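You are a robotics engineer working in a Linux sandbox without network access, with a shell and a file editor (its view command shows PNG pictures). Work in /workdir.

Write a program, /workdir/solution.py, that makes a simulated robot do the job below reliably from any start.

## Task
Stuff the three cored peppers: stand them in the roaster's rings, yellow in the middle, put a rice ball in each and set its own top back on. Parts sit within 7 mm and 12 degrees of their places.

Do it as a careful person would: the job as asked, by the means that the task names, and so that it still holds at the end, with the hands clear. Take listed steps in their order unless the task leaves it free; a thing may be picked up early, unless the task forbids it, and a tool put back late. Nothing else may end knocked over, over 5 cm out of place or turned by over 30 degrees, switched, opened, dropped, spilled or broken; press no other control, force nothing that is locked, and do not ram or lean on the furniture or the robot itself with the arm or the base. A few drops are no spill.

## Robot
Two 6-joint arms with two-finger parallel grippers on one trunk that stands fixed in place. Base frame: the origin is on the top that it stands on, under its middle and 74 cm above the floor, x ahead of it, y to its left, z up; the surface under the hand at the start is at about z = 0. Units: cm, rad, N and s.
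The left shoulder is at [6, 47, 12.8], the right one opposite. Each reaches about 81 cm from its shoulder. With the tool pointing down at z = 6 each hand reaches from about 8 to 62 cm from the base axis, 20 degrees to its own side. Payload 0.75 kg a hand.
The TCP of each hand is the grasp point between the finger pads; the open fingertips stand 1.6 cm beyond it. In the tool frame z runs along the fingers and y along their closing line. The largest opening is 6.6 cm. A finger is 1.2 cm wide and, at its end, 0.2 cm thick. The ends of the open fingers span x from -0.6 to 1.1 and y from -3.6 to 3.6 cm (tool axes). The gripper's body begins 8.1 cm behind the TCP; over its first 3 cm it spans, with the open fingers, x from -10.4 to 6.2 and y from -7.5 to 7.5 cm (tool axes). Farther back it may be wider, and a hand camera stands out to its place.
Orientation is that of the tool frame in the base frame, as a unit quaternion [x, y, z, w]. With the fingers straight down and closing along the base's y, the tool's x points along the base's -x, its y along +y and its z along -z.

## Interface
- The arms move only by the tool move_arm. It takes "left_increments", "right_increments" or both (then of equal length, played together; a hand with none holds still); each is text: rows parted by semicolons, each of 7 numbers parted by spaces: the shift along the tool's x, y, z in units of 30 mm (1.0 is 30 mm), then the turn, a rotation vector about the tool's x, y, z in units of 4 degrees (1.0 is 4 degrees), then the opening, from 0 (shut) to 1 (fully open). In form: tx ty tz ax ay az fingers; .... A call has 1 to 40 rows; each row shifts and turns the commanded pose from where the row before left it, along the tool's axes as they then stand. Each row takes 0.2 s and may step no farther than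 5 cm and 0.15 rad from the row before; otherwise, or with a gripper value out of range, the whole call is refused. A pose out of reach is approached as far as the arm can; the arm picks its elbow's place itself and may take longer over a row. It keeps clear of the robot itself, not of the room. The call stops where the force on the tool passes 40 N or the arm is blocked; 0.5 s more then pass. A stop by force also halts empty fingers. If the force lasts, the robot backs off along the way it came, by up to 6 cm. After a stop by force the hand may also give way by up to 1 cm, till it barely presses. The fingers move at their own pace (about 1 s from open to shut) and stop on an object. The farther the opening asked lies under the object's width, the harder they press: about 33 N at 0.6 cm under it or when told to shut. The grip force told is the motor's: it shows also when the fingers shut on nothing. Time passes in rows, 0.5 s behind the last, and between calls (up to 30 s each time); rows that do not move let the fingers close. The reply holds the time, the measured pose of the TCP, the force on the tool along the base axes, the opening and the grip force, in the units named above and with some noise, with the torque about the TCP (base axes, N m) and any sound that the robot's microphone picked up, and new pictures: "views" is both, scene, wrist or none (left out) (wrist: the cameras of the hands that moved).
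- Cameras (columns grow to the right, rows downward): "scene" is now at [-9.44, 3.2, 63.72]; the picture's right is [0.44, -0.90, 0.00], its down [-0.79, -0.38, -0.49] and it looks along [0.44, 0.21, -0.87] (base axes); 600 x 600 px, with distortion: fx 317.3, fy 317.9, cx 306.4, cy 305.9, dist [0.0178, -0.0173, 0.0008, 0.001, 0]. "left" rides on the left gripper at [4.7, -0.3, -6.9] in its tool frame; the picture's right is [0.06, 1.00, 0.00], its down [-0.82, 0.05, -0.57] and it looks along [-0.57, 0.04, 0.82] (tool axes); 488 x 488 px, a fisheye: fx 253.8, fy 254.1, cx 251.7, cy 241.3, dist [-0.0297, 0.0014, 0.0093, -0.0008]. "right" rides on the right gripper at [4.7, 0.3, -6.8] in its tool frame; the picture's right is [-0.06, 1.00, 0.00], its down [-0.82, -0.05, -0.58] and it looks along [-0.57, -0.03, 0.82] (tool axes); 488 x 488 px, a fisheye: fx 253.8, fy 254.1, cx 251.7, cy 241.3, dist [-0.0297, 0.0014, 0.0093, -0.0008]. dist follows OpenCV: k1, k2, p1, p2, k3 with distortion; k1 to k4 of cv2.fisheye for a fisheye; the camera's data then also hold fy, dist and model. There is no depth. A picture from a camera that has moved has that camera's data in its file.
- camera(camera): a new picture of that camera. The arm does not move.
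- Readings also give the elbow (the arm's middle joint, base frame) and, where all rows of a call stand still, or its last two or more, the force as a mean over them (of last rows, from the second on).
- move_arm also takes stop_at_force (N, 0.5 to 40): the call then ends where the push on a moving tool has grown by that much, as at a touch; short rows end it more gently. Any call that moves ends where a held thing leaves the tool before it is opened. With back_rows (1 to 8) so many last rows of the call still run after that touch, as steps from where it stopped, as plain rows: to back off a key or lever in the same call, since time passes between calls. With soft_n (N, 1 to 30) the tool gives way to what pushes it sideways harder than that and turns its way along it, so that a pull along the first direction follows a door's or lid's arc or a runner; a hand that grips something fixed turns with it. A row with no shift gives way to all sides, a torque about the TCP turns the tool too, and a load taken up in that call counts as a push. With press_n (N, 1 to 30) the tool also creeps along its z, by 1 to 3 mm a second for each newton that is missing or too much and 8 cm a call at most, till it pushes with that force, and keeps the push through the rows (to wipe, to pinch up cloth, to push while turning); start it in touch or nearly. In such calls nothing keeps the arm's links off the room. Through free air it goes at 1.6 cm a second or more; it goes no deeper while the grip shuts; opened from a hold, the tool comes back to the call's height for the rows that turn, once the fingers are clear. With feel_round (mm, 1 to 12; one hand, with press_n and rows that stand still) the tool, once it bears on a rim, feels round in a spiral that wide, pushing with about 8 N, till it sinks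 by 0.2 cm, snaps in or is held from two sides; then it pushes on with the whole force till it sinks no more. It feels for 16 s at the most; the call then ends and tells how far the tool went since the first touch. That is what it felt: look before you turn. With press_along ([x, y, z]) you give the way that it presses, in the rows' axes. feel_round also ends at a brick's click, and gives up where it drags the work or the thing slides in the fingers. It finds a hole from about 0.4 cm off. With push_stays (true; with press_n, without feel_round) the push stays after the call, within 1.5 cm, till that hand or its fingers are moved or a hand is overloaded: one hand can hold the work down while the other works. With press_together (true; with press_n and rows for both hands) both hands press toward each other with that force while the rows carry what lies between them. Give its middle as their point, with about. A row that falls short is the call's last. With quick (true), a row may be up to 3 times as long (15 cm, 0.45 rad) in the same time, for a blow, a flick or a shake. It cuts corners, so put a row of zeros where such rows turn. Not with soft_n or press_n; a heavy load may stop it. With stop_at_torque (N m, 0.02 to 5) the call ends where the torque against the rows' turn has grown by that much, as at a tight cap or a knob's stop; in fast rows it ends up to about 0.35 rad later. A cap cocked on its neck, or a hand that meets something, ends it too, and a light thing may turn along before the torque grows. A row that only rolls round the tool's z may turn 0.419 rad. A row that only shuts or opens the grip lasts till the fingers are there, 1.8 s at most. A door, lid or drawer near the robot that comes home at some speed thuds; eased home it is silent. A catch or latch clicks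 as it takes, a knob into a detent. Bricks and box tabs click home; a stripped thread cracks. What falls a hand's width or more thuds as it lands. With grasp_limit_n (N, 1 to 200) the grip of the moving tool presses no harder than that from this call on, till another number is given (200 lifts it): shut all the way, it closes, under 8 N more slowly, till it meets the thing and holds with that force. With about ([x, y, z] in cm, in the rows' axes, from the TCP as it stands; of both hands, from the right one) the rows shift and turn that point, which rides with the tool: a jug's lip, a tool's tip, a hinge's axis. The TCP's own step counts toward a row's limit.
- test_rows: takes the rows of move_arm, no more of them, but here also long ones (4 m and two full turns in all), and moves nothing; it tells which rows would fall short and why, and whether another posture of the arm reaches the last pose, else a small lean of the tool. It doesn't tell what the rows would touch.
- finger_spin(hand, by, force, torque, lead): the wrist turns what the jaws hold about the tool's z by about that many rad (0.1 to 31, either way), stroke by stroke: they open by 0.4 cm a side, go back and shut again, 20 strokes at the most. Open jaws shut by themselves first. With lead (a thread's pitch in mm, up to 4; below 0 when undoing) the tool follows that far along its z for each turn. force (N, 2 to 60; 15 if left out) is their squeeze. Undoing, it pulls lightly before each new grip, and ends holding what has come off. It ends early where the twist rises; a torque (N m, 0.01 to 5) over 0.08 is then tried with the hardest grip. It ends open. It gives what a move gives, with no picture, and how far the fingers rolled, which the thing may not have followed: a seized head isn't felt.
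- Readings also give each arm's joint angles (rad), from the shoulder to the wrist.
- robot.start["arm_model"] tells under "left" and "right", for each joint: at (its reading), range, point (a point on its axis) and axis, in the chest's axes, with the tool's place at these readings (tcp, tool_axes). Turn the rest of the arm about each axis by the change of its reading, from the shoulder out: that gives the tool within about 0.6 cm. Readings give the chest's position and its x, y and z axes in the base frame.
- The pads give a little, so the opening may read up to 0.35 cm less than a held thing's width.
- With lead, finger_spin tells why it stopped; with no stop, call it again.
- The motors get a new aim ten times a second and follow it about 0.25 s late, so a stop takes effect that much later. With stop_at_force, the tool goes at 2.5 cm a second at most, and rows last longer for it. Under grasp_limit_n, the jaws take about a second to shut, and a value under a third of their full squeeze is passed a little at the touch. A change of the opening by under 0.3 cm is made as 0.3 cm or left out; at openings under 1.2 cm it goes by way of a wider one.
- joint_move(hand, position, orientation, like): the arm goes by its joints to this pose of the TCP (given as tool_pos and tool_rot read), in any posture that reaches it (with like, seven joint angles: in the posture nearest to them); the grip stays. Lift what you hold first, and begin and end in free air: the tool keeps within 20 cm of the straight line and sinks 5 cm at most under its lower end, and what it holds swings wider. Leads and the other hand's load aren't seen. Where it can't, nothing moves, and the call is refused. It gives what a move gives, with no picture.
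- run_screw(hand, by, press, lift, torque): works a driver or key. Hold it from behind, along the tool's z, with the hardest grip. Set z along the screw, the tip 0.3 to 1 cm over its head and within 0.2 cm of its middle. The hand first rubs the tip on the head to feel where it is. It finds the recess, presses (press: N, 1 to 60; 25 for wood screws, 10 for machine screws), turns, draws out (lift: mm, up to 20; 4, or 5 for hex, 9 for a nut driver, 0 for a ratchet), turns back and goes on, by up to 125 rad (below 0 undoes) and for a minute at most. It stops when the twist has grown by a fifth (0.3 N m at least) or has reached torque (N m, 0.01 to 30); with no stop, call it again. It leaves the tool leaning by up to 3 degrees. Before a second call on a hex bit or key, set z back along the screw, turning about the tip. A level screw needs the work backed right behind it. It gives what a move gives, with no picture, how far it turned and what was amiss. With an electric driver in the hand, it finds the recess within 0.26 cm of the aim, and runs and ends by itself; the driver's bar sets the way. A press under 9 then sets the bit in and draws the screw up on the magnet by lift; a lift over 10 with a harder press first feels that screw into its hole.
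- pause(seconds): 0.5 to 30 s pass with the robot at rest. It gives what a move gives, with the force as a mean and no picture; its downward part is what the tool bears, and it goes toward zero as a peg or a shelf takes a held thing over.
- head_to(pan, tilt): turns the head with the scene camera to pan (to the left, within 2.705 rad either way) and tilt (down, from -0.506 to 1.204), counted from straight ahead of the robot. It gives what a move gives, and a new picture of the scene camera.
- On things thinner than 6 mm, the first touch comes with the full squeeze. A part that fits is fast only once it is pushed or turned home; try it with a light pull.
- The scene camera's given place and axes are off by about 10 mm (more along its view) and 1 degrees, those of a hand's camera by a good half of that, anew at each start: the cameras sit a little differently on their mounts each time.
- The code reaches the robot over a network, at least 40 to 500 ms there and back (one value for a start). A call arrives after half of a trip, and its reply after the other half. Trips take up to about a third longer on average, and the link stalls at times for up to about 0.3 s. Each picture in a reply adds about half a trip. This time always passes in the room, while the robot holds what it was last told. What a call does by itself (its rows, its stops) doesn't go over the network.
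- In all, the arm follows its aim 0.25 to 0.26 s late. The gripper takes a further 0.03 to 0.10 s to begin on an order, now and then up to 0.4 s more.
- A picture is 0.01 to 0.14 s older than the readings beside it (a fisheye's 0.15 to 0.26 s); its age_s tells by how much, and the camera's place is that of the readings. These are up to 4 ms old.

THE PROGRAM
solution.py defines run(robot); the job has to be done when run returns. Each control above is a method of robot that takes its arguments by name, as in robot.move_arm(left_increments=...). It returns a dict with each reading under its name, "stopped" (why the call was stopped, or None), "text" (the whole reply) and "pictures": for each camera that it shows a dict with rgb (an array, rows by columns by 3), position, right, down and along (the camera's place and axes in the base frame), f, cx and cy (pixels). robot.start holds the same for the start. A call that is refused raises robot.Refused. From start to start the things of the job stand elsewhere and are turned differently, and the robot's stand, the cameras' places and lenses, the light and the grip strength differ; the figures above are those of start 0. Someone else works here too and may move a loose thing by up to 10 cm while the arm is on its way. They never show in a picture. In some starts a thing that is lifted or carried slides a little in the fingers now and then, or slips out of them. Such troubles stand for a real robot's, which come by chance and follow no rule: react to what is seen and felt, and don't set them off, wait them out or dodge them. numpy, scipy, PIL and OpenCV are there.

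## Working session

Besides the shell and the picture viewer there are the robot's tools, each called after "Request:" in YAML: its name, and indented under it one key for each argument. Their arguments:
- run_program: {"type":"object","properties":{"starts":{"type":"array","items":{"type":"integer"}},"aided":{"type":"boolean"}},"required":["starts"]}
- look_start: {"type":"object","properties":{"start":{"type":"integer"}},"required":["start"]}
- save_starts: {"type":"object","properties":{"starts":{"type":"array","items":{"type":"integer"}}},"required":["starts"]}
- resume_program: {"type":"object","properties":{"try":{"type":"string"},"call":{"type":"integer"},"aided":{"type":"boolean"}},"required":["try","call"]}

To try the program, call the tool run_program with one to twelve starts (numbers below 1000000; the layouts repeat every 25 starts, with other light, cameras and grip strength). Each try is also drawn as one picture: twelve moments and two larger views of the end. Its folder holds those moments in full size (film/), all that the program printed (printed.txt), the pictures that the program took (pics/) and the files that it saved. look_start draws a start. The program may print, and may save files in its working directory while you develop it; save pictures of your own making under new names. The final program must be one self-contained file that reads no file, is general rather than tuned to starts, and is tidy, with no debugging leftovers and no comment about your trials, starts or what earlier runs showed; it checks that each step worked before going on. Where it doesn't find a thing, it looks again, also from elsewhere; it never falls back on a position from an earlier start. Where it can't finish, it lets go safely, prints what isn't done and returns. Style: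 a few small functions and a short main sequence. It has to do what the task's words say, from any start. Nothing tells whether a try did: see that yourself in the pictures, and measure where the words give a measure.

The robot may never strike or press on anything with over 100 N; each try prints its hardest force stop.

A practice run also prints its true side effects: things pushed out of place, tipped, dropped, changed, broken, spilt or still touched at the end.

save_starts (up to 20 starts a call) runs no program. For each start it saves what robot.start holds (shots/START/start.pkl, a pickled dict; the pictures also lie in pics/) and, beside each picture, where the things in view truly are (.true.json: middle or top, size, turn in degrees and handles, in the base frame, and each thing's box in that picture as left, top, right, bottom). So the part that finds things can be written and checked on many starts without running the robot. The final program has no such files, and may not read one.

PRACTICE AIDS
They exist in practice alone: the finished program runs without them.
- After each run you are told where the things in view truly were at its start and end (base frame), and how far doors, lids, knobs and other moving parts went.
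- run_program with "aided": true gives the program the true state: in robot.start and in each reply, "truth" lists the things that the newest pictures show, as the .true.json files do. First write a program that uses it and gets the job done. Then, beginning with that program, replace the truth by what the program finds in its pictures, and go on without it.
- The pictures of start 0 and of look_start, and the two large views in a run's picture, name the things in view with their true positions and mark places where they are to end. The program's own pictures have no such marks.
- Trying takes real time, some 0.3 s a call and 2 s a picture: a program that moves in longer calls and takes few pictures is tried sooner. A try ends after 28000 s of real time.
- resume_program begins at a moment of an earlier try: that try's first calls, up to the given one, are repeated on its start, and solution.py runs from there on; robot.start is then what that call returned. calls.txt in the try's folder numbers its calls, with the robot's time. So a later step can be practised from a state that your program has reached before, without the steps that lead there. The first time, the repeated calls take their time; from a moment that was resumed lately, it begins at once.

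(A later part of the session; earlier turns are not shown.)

Request:
run_program:
  starts: [7,17,23,24,37,41,34,36,25,30]
  aided: true

```text
start 7: the program ran to its end; ended at 889 s after 363 calls; force stops 0; side effects: none; picture: runs/018_start7/film.png
truly, at the start (base frame, cm): pepper roaster middle [32.4, 19.6, 1.6], turned -157.0 degrees; cored red pepper middle [24.4, 44.0, 3.8], turned -58.0 degrees; rice ball middle [28.2, -1.4, 2.3], turned -87.0 degrees; red pepper top middle [46.8, 59.3, 2.0], turned -75.0 degrees; cored yellow pepper middle [11.0, 29.0, 2.8], turned -52.0 degrees; rice ball middle [35.2, -0.1, 2.3], turned -17.0 degrees; yellow pepper top middle [35.0, 48.9, 3.0], turned 0.0 degrees; cored green pepper middle [24.9, 58.7, 2.8], turned -102.0 degrees; rice ball middle [42.2, -0.7, 2.3], turned 53.0 degrees; green pepper top middle [55.7, 45.0, 2.0], turned -129.0 degrees; freezer caddy middle [35.8, -47.1, 1.1], turned -90.0 degrees; bamboo chopping board middle [35.0, 44.3, 0.5], turned -90.0 degrees; leaflet middle [63.2, -47.1, 13.3], turned -90.0 degrees; orange pepper wedge middle [37.3, -28.6, 2.3], turned 70.0 degrees; mixed pepper tub middle [43.3, -65.6, 2.7], turned -90.0 degrees; green pepper wedge middle [45.1, -28.2, 2.3], turned -120.0 degrees
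truly, at the end (base frame, cm): pepper roaster middle [32.4, 19.6, 1.6], turned -157.0 degrees; cored red pepper middle [40.1, 22.9, 3.2], turned -67.0 degrees; red pepper top middle [40.1, 22.8, 7.9], turned -67.0 degrees; cored yellow pepper middle [32.5, 19.9, 3.2], turned -67.0 degrees; yellow pepper top middle [32.6, 20.0, 7.9], turned -67.0 degrees; cored green pepper middle [24.8, 16.8, 3.2], turned -159.0 degrees; green pepper top middle [24.9, 16.7, 7.9], turned 109.0 degrees; bamboo chopping board middle [35.0, 44.3, 0.5], turned -90.0 degrees; freezer caddy middle [35.8, -47.1, 1.1], turned -90.0 degrees; green pepper wedge middle [29.8, -28.4, 2.3], turned -75.0 degrees; orange pepper wedge middle [37.3, -28.6, 2.3], turned 70.0 degrees; leaflet middle [61.7, 15.0, 13.3], turned -90.0 degrees; green pepper wedge middle [45.1, -28.2, 2.3], turned -120.0 degrees; small white chopping board middle [37.3, -24.6, 0.5], turned -90.0 degrees; red pepper wedge middle [30.0, -20.8, 2.3], turned -110.0 degrees; green pepper wedge middle [37.4, -20.6, 2.3], turned 110.0 degrees
[42] Looking again: DROP yellow pepper [13. 27.  5.]
[67] Looking again: DROP red pepper [43. 28.  8.]
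[363] Done.
t=889 calls=363 cpu=35 mem=206

start 17: the program ran to its end; ended at 1182 s after 457 calls; force stops 1, the hardest at 42 N; side effects: none; picture: runs/018_start17/film.png
truly, at the start (base frame, cm): pepper roaster middle [40.3, 15.2, 1.6], turned -74.0 degrees; cored red pepper middle [65.8, 41.4, 2.8], turned -30.0 degrees; rice ball middle [21.5, -8.5, 2.3], turned -102.0 degrees; red pepper top middle [23.1, 46.5, 2.7], turned -107.0 degrees; cored yellow pepper middle [24.3, 6.8, 2.8], turned 28.0 degrees; rice ball middle [28.5, -9.0, 2.3], turned -32.0 degrees; yellow pepper top middle [18.8, 32.9, 2.0], turned 129.0 degrees; cored green pepper middle [30.4, 55.0, 2.8], turned -82.0 degrees; rice ball middle [35.1, -11.5, 2.3], turned 38.0 degrees; green pepper top middle [42.4, 46.1, 3.0], turned 172.0 degrees; oblong plate middle [28.4, -9.5, 0.6], turned -102.0 degrees; bamboo chopping board middle [37.8, 42.1, 0.5], turned -90.0 degrees; leaflet middle [63.2, 13.9, 13.3], turned -90.0 degrees; red pepper wedge middle [30.0, -25.8, 2.3], turned -110.0 degrees; green pepper wedge middle [37.4, -25.6, 2.3], turned 110.0 degrees; yellow pepper wedge middle [44.9, -25.8, 2.3], turned -65.0 degrees
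truly, at the end (base frame, cm): pepper roaster middle [40.4, 15.2, 1.6], turned -74.0 degrees; cored red pepper middle [42.7, 7.4, 3.2], turned -71.0 degrees; red pepper top middle [42.7, 7.3, 7.9], turned 109.0 degrees; cored yellow pepper middle [40.2, 15.5, 3.2], turned 16.0 degrees; yellow pepper top middle [40.1, 15.7, 7.9], turned 13.0 degrees; cored green pepper middle [38.3, 23.0, 3.2], turned 104.0 degrees; green pepper top middle [38.2, 23.1, 7.9], turned -167.0 degrees; bamboo chopping board middle [37.8, 42.1, 0.5], turned -90.0 degrees; green pepper wedge middle [29.7, -33.4, 2.3], turned -75.0 degrees; orange pepper wedge middle [37.2, -33.6, 2.3], turned 70.0 degrees; freezer caddy middle [35.8, -52.1, 1.1], turned -90.0 degrees; green pepper wedge middle [45.1, -33.2, 2.3], turned -120.0 degrees; small white chopping board middle [37.3, -29.6, 0.5], turned -90.0 degrees; red pepper wedge middle [30.0, -25.8, 2.3], turned -110.0 degrees; green pepper wedge middle [37.4, -25.6, 2.3], turned 110.0 degrees; leaflet middle [63.2, 13.9, 13.3], turned -90.0 degrees
[83] Looking again: DROP green pepper [41. 45. 10.]
[256] Looking again: DROP yellow top [37. 22. 11.]
[276] Looking again: the arm stopped: stopped in row 2 (left hand): the force on the tool passed its limit at 42 N (the readings are from after the stop); the commanded pose is now the measured one
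[302] Looking again: DROP yellow top [31. 11.  7.]
[340] Looking again: the yellow top is not where it was
[457] Done.
t=1182 calls=457 cpu=39 mem=206

start 23: the program ran to its end; ended at 1103 s after 410 calls; force stops 0; side effects: none; picture: runs/018_start23/film.png
truly, at the start (base frame, cm): pepper roaster middle [16.2, 22.5, 1.6], turned -175.0 degrees; cored red pepper middle [6.7, 30.5, 2.8], turned -5.0 degrees; rice ball middle [20.5, -13.7, 2.3], turned -55.0 degrees; red pepper top middle [30.0, 38.7, 3.0], turned 53.0 degrees; cored yellow pepper middle [32.0, 47.8, 3.8], turned 134.0 degrees; rice ball middle [25.7, -8.8, 2.3], turned 15.0 degrees; yellow pepper top middle [57.8, 43.7, 2.0], turned -43.0 degrees; cored green pepper middle [43.3, 56.2, 2.8], turned -159.0 degrees; rice ball middle [31.9, -5.5, 2.3], turned 85.0 degrees; green pepper top middle [35.4, 25.2, 2.0], turned -104.0 degrees; leaflet middle [58.2, -52.1, 13.3], turned -90.0 degrees; freezer caddy middle [30.8, -52.1, 1.1], turned -90.0 degrees; green pepper wedge middle [40.1, -33.2, 2.3], turned -120.0 degrees; orange pepper wedge middle [32.3, -33.6, 2.3], turned 70.0 degrees; bamboo chopping board middle [32.8, 42.1, 0.5], turned -90.0 degrees; green pepper wedge middle [24.8, -33.4, 2.3], turned -75.0 degrees
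truly, at the end (base frame, cm): pepper roaster middle [16.2, 22.5, 1.6], turned -175.0 degrees; cored red pepper middle [7.9, 22.2, 3.2], turned 6.0 degrees; red pepper top middle [7.9, 22.2, 7.9], turned 7.0 degrees; cored yellow pepper middle [16.2, 22.7, 3.2], turned 97.0 degrees; yellow pepper top middle [16.0, 22.8, 7.9], turned 3.0 degrees; cored green pepper middle [24.2, 23.5, 3.2], turned 97.0 degrees; green pepper top middle [24.4, 23.7, 7.9], turned -87.0 degrees; bamboo chopping board middle [32.8, 42.1, 0.5], turned -90.0 degrees; orange pepper wedge middle [32.3, -33.6, 2.3], turned 70.0 degrees; green pepper wedge middle [24.8, -33.4, 2.3], turned -75.0 degrees; green pepper wedge middle [40.1, -33.2, 2.3], turned -120.0 degrees; freezer caddy middle [30.8, -52.1, 1.1], turned -90.0 degrees; small white chopping board middle [32.3, -29.6, 0.5], turned -90.0 degrees; green pepper wedge middle [32.4, -25.6, 2.3], turned 110.0 degrees; red pepper wedge middle [25.0, -25.8, 2.3], turned -110.0 degrees; yellow pepper wedge middle [39.9, -25.8, 2.3], turned -65.0 degrees
[102] Looking again: DROP green pepper [45. 42. 15.]
[133] Looking again: the arm stopped: stopped in row 31 (left hand): the held thing left the tool; the commanded pose is now the measured one
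[245] Looking again: DROP rice ball [26. -1. 15.]
[278] Looking again: DROP rice ball [25. 20. 14.]
[410] Done.
t=1103 calls=410 cpu=43 mem=207

start 24: the program ran to its end; ended at 1964 s after 956 calls; force stops 0; side effects: none; picture: runs/018_start24/film.png
truly, at the start (base frame, cm): pepper roaster middle [31.5, 15.9, 1.6], turned -89.0 degrees; cored red pepper middle [14.4, 27.2, 2.8], turned -179.0 degrees; rice ball middle [19.3, -7.7, 2.3], turned -112.0 degrees; red pepper top middle [25.0, 52.9, 3.0], turned 158.0 degrees; cored yellow pepper middle [1.6, 28.9, 2.8], turned 43.0 degrees; rice ball middle [26.2, -9.4, 2.3], turned -42.0 degrees; yellow pepper top middle [36.8, 50.7, 3.0], turned 0.0 degrees; cored green pepper middle [43.0, 22.8, 2.8], turned 113.0 degrees; rice ball middle [32.3, -12.9, 2.3], turned 28.0 degrees; green pepper top middle [38.4, 39.2, 3.0], turned -159.0 degrees; leaflet middle [58.2, -52.1, 13.3], turned -90.0 degrees; freezer caddy middle [30.8, -52.1, 1.1], turned -90.0 degrees; green pepper wedge middle [40.1, -33.2, 2.3], turned -120.0 degrees; orange pepper wedge middle [32.3, -33.6, 2.3], turned 70.0 degrees; bamboo chopping board middle [36.8, 46.1, 0.5], turned -90.0 degrees; green pepper wedge middle [24.8, -33.4, 2.3], turned -75.0 degrees
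truly, at the end (base frame, cm): pepper roaster middle [31.5, 15.9, 1.6], turned -89.0 degrees; cored red pepper middle [31.5, 23.9, 3.2], turned 2.0 degrees; rice ball middle [19.3, -7.7, 2.3], turned -112.0 degrees; red pepper top middle [25.0, 52.9, 3.0], turned 158.0 degrees; cored yellow pepper middle [8.9, 16.0, 2.6], turned 0.0 degrees; rice ball middle [26.2, -9.4, 2.3], turned -42.0 degrees; yellow pepper top middle [36.8, 50.7, 3.0], turned 0.0 degrees; cored green pepper middle [31.6, 7.5, 3.2], turned 92.0 degrees; rice ball middle [32.3, -12.9, 2.3], turned 28.0 degrees; green pepper top middle [38.4, 39.2, 3.0], turned -159.0 degrees; orange pepper wedge middle [32.3, -33.6, 2.3], turned 70.0 degrees; bamboo chopping board middle [36.8, 46.1, 0.5], turned -90.0 degrees; green pepper wedge middle [24.8, -33.4, 2.3], turned -75.0 degrees; green pepper wedge middle [40.1, -33.2, 2.3], turned -120.0 degrees; freezer caddy middle [30.8, -52.1, 1.1], turned -90.0 degrees; leaflet middle [58.2, 13.9, 13.3], turned -90.0 degrees
[42] Looking again: DROP yellow pepper [ 8. 20. 14.]
[71] Looking again: DROP yellow pepper [27. 20.  7.]
[143] Looking again: the arm stopped: left hand out of reach, approached as far as the arm can
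[172] Looking again: DROP red pepper [17. 25.  5.]
[956] Not done: yellow pepper: not in its ring; yellow pepper: no rice ball; yellow pepper: top not on; red pepper: no rice ball; red pepper: top not on; green pepper: no rice ball; green pepper: top not on
t=1964 calls=956 cpu=106 mem=205

start 37: the program ran to its end; ended at 1932 s after 692 calls; force stops 0; side effects: none; picture: runs/018_start37/film.png
truly, at the start (base frame, cm): pepper roaster middle [35.8, 28.5, 1.6], turned -12.0 degrees; cored red pepper middle [47.8, 68.5, 2.8], turned -41.0 degrees; rice ball middle [20.7, 9.2, 2.3], turned -120.0 degrees; red pepper top middle [19.0, 57.4, 3.0], turned 21.0 degrees; cored yellow pepper middle [20.4, 42.7, 2.8], turned -174.0 degrees; rice ball middle [27.3, 6.6, 2.3], turned -50.0 degrees; yellow pepper top middle [40.8, 43.1, 2.0], turned 150.0 degrees; cored green pepper middle [58.2, 59.9, 2.8], turned 4.0 degrees; rice ball middle [32.8, 2.2, 2.3], turned 20.0 degrees; green pepper top middle [40.3, 53.3, 3.0], turned -95.0 degrees; mixed pepper tub middle [43.3, -55.6, 2.7], turned -90.0 degrees; freezer caddy middle [35.8, -37.1, 1.1], turned -90.0 degrees; green pepper tub middle [29.8, -55.6, 2.7], turned -90.0 degrees; leaflet middle [63.2, -37.1, 13.3], turned -90.0 degrees; bamboo chopping board middle [31.0, 59.8, 0.5], turned -96.0 degrees; leaflet middle [62.9, 31.5, 13.3], turned -89.0 degrees
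truly, at the end (base frame, cm): pepper roaster middle [35.8, 28.5, 1.6], turned -12.0 degrees; cored red pepper middle [27.8, 30.4, 3.2], turned 167.0 degrees; red pepper top middle [27.8, 30.5, 7.9], turned -102.0 degrees; cored yellow pepper middle [35.7, 28.4, 3.2], turned 168.0 degrees; yellow pepper top middle [35.5, 28.5, 7.9], turned 77.0 degrees; cored green pepper middle [43.7, 27.0, 3.2], turned -102.0 degrees; green pepper top middle [43.8, 27.0, 7.9], turned -98.0 degrees; leaflet middle [62.9, 31.5, 13.3], turned -89.0 degrees; freezer caddy middle [35.8, -37.1, 1.1], turned -90.0 degrees; green pepper tub middle [29.8, -55.6, 2.7], turned -90.0 degrees; mixed pepper tub middle [43.3, -55.6, 2.7], turned -90.0 degrees; green pepper wedge middle [29.8, -18.4, 2.3], turned -75.0 degrees; orange pepper wedge middle [37.3, -18.6, 2.3], turned 70.0 degrees; oblong plate middle [27.0, 6.1, 0.6], turned -120.0 degrees; leaflet middle [63.2, -37.1, 13.3], turned -90.0 degrees; green pepper wedge middle [45.1, -18.2, 2.3], turned -120.0 degrees
[72] Looking again: DROP red pepper [44. 20.  7.]
[184] Looking again: DROP rice ball [40. 14. 12.]
[327] Looking again: DROP yellow top [37. 28.  9.]
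[405] Looking again: a ball is not found
[516] Looking again: the arm stopped: stopped in row 4 (left hand): the held thing left the tool; the commanded pose is now the measured one
[537] Looking again: the yellow top is not held
[580] Looking again: a pepper is not found
[641] Looking again: a ball is not found
[692] Done.
t=1932 calls=692 cpu=109 mem=227

start 41: the program ran to its end; ended at 1467 s after 488 calls; force stops 0; side effects: none; picture: runs/018_start41/film.png
truly, at the start (base frame, cm): pepper roaster middle [15.6, 19.6, 1.6], turned 16.0 degrees; cored red pepper middle [40.0, 30.9, 2.8], turned -74.0 degrees; rice ball middle [20.5, -0.5, 2.3], turned -80.0 degrees; red pepper top middle [16.3, 56.9, 2.5], turned 74.0 degrees; cored yellow pepper middle [35.9, 16.6, 2.8], turned 161.0 degrees; rice ball middle [27.2, 1.7, 2.3], turned -10.0 degrees; yellow pepper top middle [22.2, 44.4, 3.0], turned 129.0 degrees; cored green pepper middle [7.9, 62.2, 2.8], turned -156.0 degrees; rice ball middle [34.3, 2.0, 2.3], turned 60.0 degrees; green pepper top middle [41.0, 54.7, 3.0], turned 86.0 degrees; leaflet middle [58.2, -42.1, 13.3], turned -90.0 degrees; freezer caddy middle [30.8, -42.1, 1.1], turned -90.0 degrees; mixed pepper tub middle [38.3, -60.6, 2.7], turned -90.0 degrees; bamboo chopping board middle [31.9, 50.7, 0.5], turned -94.0 degrees; green pepper tub middle [24.8, -60.6, 2.7], turned -90.0 degrees; green pepper wedge middle [40.1, -23.2, 2.3], turned -120.0 degrees
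truly, at the end (base frame, cm): pepper roaster middle [15.6, 19.6, 1.6], turned 16.0 degrees; cored red pepper middle [23.4, 21.8, 3.2], turned -72.0 degrees; red pepper top middle [23.5, 21.7, 7.9], turned -72.0 degrees; cored yellow pepper middle [15.8, 19.8, 3.2], turned 108.0 degrees; yellow pepper top middle [15.9, 19.8, 7.9], turned 14.0 degrees; cored green pepper middle [7.7, 17.5, 3.2], turned 107.0 degrees; green pepper top middle [7.7, 17.6, 7.9], turned 12.0 degrees; leaflet middle [57.4, 22.0, 13.3], turned -91.0 degrees; freezer caddy middle [30.8, -42.1, 1.1], turned -90.0 degrees; bamboo chopping board middle [31.9, 50.7, 0.5], turned -94.0 degrees; orange pepper wedge middle [32.3, -23.6, 2.3], turned 70.0 degrees; green pepper wedge middle [24.8, -23.4, 2.3], turned -75.0 degrees; mixed pepper tub middle [38.3, -60.6, 2.7], turned -90.0 degrees; green pepper wedge middle [40.1, -23.2, 2.3], turned -120.0 degrees; green pepper tub middle [24.8, -60.6, 2.7], turned -90.0 degrees; leaflet middle [58.2, -42.1, 13.3], turned -90.0 degrees
[118] Looking again: the arm does not follow
[265] Looking again: DROP yellow top [17. 15.  9.]
[390] Looking again: DROP yellow top [16. 19.  8.]
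[439] Looking again: DROP yellow top [29. 15. 12.]
[488] Done.
t=1466 calls=488 cpu=56 mem=235

start 34: the program ran to its end; ended at 910 s after 368 calls; force stops 0; side effects: none; picture: runs/018_start34/film.png
truly, at the start (base frame, cm): pepper roaster middle [32.0, 15.5, 1.6], turned -90.0 degrees; cored red pepper middle [42.4, 25.9, 2.8], turned -166.0 degrees; rice ball middle [18.2, -6.2, 2.3], turned -92.0 degrees; red pepper top middle [13.2, 14.4, 2.0], turned 133.0 degrees; cored yellow pepper middle [24.3, 41.8, 3.8], turned -105.0 degrees; rice ball middle [25.2, -5.5, 2.3], turned -22.0 degrees; yellow pepper top middle [32.8, 42.2, 3.0], turned -21.0 degrees; cored green pepper middle [43.1, 55.1, 2.8], turned 61.0 degrees; rice ball middle [32.2, -6.8, 2.3], turned 48.0 degrees; green pepper top middle [21.2, 25.0, 2.0], turned 176.0 degrees; leaflet middle [58.2, -52.1, 13.3], turned -90.0 degrees; freezer caddy middle [30.8, -52.1, 1.1], turned -90.0 degrees; green pepper wedge middle [40.1, -33.2, 2.3], turned -120.0 degrees; orange pepper wedge middle [32.3, -33.6, 2.3], turned 70.0 degrees; bamboo chopping board middle [32.8, 42.1, 0.5], turned -90.0 degrees; green pepper wedge middle [24.8, -33.4, 2.3], turned -75.0 degrees
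truly, at the end (base frame, cm): pepper roaster middle [32.0, 15.5, 1.6], turned -90.0 degrees; cored red pepper middle [31.6, 23.7, 3.2], turned -180.0 degrees; red pepper top middle [31.6, 23.7, 7.9], turned -180.0 degrees; cored yellow pepper middle [32.0, 15.5, 3.2], turned -179.0 degrees; yellow pepper top middle [32.1, 15.7, 7.9], turned -88.0 degrees; cored green pepper middle [32.2, 7.3, 3.2], turned 3.0 degrees; green pepper top middle [32.2, 7.3, 7.9], turned -180.0 degrees; bamboo chopping board middle [32.8, 42.1, 0.5], turned -90.0 degrees; orange pepper wedge middle [32.3, -33.6, 2.3], turned 70.0 degrees; green pepper wedge middle [24.8, -33.4, 2.3], turned -75.0 degrees; leaflet middle [58.2, 13.9, 13.3], turned -90.0 degrees; green pepper wedge middle [40.1, -33.2, 2.3], turned -120.0 degrees; freezer caddy middle [30.8, -52.1, 1.1], turned -90.0 degrees; small white chopping board middle [32.3, -29.6, 0.5], turned -90.0 degrees; green pepper wedge middle [32.4, -25.6, 2.3], turned 110.0 degrees; red pepper wedge middle [25.0, -25.8, 2.3], turned -110.0 degrees
[70] Looking again: DROP red pepper [37. 11.  6.]
[267] Looking again: DROP yellow top [31. 16.  7.]
[368] Done.
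t=910 calls=368 cpu=33 mem=206

start 36: the program ran to its end; ended at 1125 s after 401 calls; force stops 0; side effects: none; picture: runs/018_start36/film.png
truly, at the start (base frame, cm): pepper roaster middle [27.4, 21.9, 1.6], turned 9.0 degrees; cored red pepper middle [32.4, 36.7, 3.8], turned 161.0 degrees; rice ball middle [21.8, -12.5, 2.3], turned -75.0 degrees; red pepper top middle [19.2, 48.0, 3.0], turned 144.0 degrees; cored yellow pepper middle [29.0, 3.9, 2.8], turned 98.0 degrees; rice ball middle [28.3, -9.7, 2.3], turned -5.0 degrees; yellow pepper top middle [57.3, 41.1, 2.0], turned 54.0 degrees; cored green pepper middle [34.7, 53.4, 2.8], turned -65.0 degrees; rice ball middle [35.3, -8.9, 2.3], turned 65.0 degrees; green pepper top middle [46.5, 50.8, 2.5], turned -108.0 degrees; oblong plate middle [28.5, -10.2, 0.6], turned -75.0 degrees; bamboo chopping board middle [30.8, 42.0, 0.5], turned -96.0 degrees; leaflet middle [58.1, 12.9, 13.3], turned -90.0 degrees; green pepper wedge middle [32.4, -25.6, 2.3], turned 110.0 degrees; yellow pepper wedge middle [39.9, -25.8, 2.3], turned -65.0 degrees; red pepper wedge middle [25.0, -25.8, 2.3], turned -110.0 degrees
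truly, at the end (base frame, cm): pepper roaster middle [27.4, 21.9, 1.6], turned 9.0 degrees; cored red pepper middle [35.6, 22.8, 3.2], turned 99.0 degrees; red pepper top middle [35.8, 22.7, 7.9], turned -168.0 degrees; cored yellow pepper middle [27.5, 22.0, 3.2], turned 96.0 degrees; yellow pepper top middle [27.6, 22.1, 7.9], turned -83.0 degrees; cored green pepper middle [19.3, 20.8, 3.2], turned -80.0 degrees; green pepper top middle [19.4, 20.7, 7.9], turned -166.0 degrees; orange pepper wedge middle [32.2, -33.6, 2.3], turned 70.0 degrees; bamboo chopping board middle [30.8, 42.0, 0.5], turned -96.0 degrees; green pepper wedge middle [24.7, -33.4, 2.3], turned -75.0 degrees; green pepper wedge middle [40.1, -33.2, 2.3], turned -120.0 degrees; freezer caddy middle [30.8, -52.1, 1.1], turned -90.0 degrees; small white chopping board middle [32.3, -29.6, 0.5], turned -90.0 degrees; leaflet middle [58.1, 12.9, 13.3], turned -90.0 degrees; green pepper wedge middle [32.4, -25.6, 2.3], turned 110.0 degrees; red pepper wedge middle [25.0, -25.8, 2.3], turned -110.0 degrees
[65] Looking again: DROP red pepper [20. 21.  1.]
[209] Looking again: DROP rice ball [31. 15. 17.]
[347] Looking again: DROP green top [42. 39. 23.]
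[401] Done.
t=1125 calls=401 cpu=43 mem=224

start 25: the program ran to its end; ended at 970 s after 387 calls; force stops 0; side effects: none; picture: runs/018_start25/film.png
truly, at the start (base frame, cm): pepper roaster middle [23.6, 11.0, 1.6], turned 180.0 degrees; cored red pepper middle [31.7, 44.1, 3.8], turned -102.0 degrees; rice ball middle [27.9, -5.5, 2.3], turned -81.0 degrees; red pepper top middle [22.6, 25.5, 2.0], turned 61.0 degrees; cored yellow pepper middle [32.5, 27.9, 2.8], turned 25.0 degrees; rice ball middle [34.6, -3.3, 2.3], turned -11.0 degrees; yellow pepper top middle [22.6, 50.4, 3.0], turned -120.0 degrees; cored green pepper middle [42.5, 23.7, 2.8], turned 172.0 degrees; rice ball middle [41.7, -3.2, 2.3], turned 59.0 degrees; green pepper top middle [17.8, 38.2, 2.6], turned 43.0 degrees; leaflet middle [58.2, -52.1, 13.3], turned -90.0 degrees; freezer caddy middle [30.8, -52.1, 1.1], turned -90.0 degrees; green pepper wedge middle [40.1, -33.2, 2.3], turned -120.0 degrees; orange pepper wedge middle [32.3, -33.6, 2.3], turned 70.0 degrees; bamboo chopping board middle [32.8, 42.1, 0.5], turned -90.0 degrees; green pepper wedge middle [24.8, -33.4, 2.3], turned -75.0 degrees
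truly, at the end (base frame, cm): pepper roaster middle [23.6, 11.0, 1.6], turned 180.0 degrees; cored red pepper middle [15.4, 11.1, 3.2], turned -93.0 degrees; red pepper top middle [15.5, 11.2, 7.9], turned 0.0 degrees; cored yellow pepper middle [23.7, 10.8, 3.2], turned -6.0 degrees; yellow pepper top middle [23.6, 10.7, 7.9], turned 176.0 degrees; cored green pepper middle [31.9, 11.3, 3.2], turned 178.0 degrees; green pepper top middle [31.9, 11.4, 7.9], turned 89.0 degrees; bamboo chopping board middle [32.8, 42.1, 0.5], turned -90.0 degrees; orange pepper wedge middle [32.3, -33.6, 2.3], turned 70.0 degrees; green pepper wedge middle [24.8, -33.4, 2.3], turned -75.0 degrees; green pepper wedge middle [40.1, -33.2, 2.3], turned -120.0 degrees; freezer caddy middle [30.8, -52.1, 1.1], turned -90.0 degrees; leaflet middle [58.2, 13.9, 13.3], turned -90.0 degrees; small white chopping board middle [32.3, -29.6, 0.5], turned -90.0 degrees; green pepper wedge middle [32.4, -25.6, 2.3], turned 110.0 degrees; red pepper wedge middle [25.0, -25.8, 2.3], turned -110.0 degrees
[51] Looking again: DROP red pepper [17.  3. 10.]
[159] Looking again: DROP yellow pepper [25.  9.  7.]
[189] Looking again: DROP rice ball [16.  9. 13.]
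[387] Done.
t=970 calls=387 cpu=38 mem=206

start 30: the program ran to its end; ended at 823 s after 322 calls; force stops 0; side effects: none; picture: runs/018_start30/film.png
truly, at the start (base frame, cm): pepper roaster middle [39.0, 14.6, 1.6], turned -68.0 degrees; cored red pepper middle [48.1, 39.3, 3.8], turned 84.0 degrees; rice ball middle [32.8, -9.3, 2.3], turned -84.0 degrees; red pepper top middle [29.4, 46.6, 3.0], turned 41.0 degrees; cored yellow pepper middle [19.7, 20.2, 2.8], turned -8.0 degrees; rice ball middle [39.7, -7.6, 2.3], turned -14.0 degrees; yellow pepper top middle [15.1, 31.2, 2.0], turned 144.0 degrees; cored green pepper middle [42.9, 46.9, 3.8], turned 175.0 degrees; rice ball middle [46.8, -7.9, 2.3], turned 56.0 degrees; green pepper top middle [64.8, 49.0, 2.0], turned -20.0 degrees; oblong plate middle [39.7, -8.1, 0.6], turned -84.0 degrees; green pepper wedge middle [37.4, -25.6, 2.3], turned 110.0 degrees; red pepper wedge middle [30.0, -25.8, 2.3], turned -110.0 degrees; yellow pepper wedge middle [44.9, -25.8, 2.3], turned -65.0 degrees; small white chopping board middle [37.3, -29.6, 0.5], turned -90.0 degrees; orange pepper wedge middle [37.2, -33.6, 2.3], turned 70.0 degrees
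truly, at the end (base frame, cm): pepper roaster middle [39.0, 14.6, 1.6], turned -68.0 degrees; cored red pepper middle [35.7, 22.1, 3.2], turned 112.0 degrees; red pepper top middle [35.8, 22.2, 7.9], turned 25.0 degrees; cored yellow pepper middle [38.8, 14.8, 3.2], turned 22.0 degrees; yellow pepper top middle [38.9, 14.8, 7.9], turned -66.0 degrees; cored green pepper middle [42.0, 7.3, 3.2], turned 113.0 degrees; green pepper top middle [41.9, 7.3, 7.9], turned -64.0 degrees; green pepper wedge middle [29.7, -33.4, 2.3], turned -75.0 degrees; orange pepper wedge middle [37.2, -33.6, 2.3], turned 70.0 degrees; bamboo chopping board middle [38.3, 46.0, 0.5], turned -89.0 degrees; freezer caddy middle [35.8, -52.1, 1.1], turned -90.0 degrees; green pepper wedge middle [45.1, -33.2, 2.3], turned -120.0 degrees; small white chopping board middle [37.3, -29.6, 0.5], turned -90.0 degrees; red pepper wedge middle [30.0, -25.8, 2.3], turned -110.0 degrees; green pepper wedge middle [37.4, -25.6, 2.3], turned 110.0 degrees; leaflet middle [63.2, 13.9, 13.3], turned -90.0 degrees
[213] Looking again: DROP yellow top [15. 31.  1.]
[322] Done.
t=823 calls=322 cpu=25 mem=203
```

```bash
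cd /workdir; ls; ls dev dev/src; wc -l dev/src/*.py; df -h /workdir | tail -1
```

```text
dev
pics
runs
shots
solution.py
start0
dev:
__pycache__
arm0.py
ba.py
ba0.pkl
build.py
cal.pkl
cams.pkl
col.py
common.py
crop.py
devsol.py
e1.py
e2.py
e3.py
e4.py
e5.py
ed.py
err.py
faults.py
follow.pkl
k2.py
kin.py
lay.py
lay2.py
lib.py
ls.py
m1.py
m2.py
m3.py
m4.py
m5.py
m6.py
mont.py
rd.py
sc0.png
sc12.png
sc18.png
sc6.png
src
src_v1
sv.py
t.png
t1.py
t2.png
t2.py
t3.py
t4.py
t5.py
t6.py
t7.out
t7.py
th0.npy
u1.py
u2.py
u3.py
u4.py
u5.py
u6.py
u7.py
u8.py
u9.py
vis0.py
vt.py
vy.py
w1.py
w10.py
w11.py
w2.pkl
w2.py
w2out.pkl
w3.py
w4.py
w5.py
w6.py
w7.py
w8.py
w9.py

dev/src:
a_geom.py
b_kin.py
c_things.py
d_see.py
e_free.py
f_arm.py
g_job.py
  127 dev/src/a_geom.py
  108 dev/src/b_kin.py
   75 dev/src/c_things.py
  574 dev/src/d_see.py
  161 dev/src/e_free.py
  122 dev/src/f_arm.py
  468 dev/src/g_job.py
 1635 total
/dev/vda        252G  5.8G   76G   8% /
```

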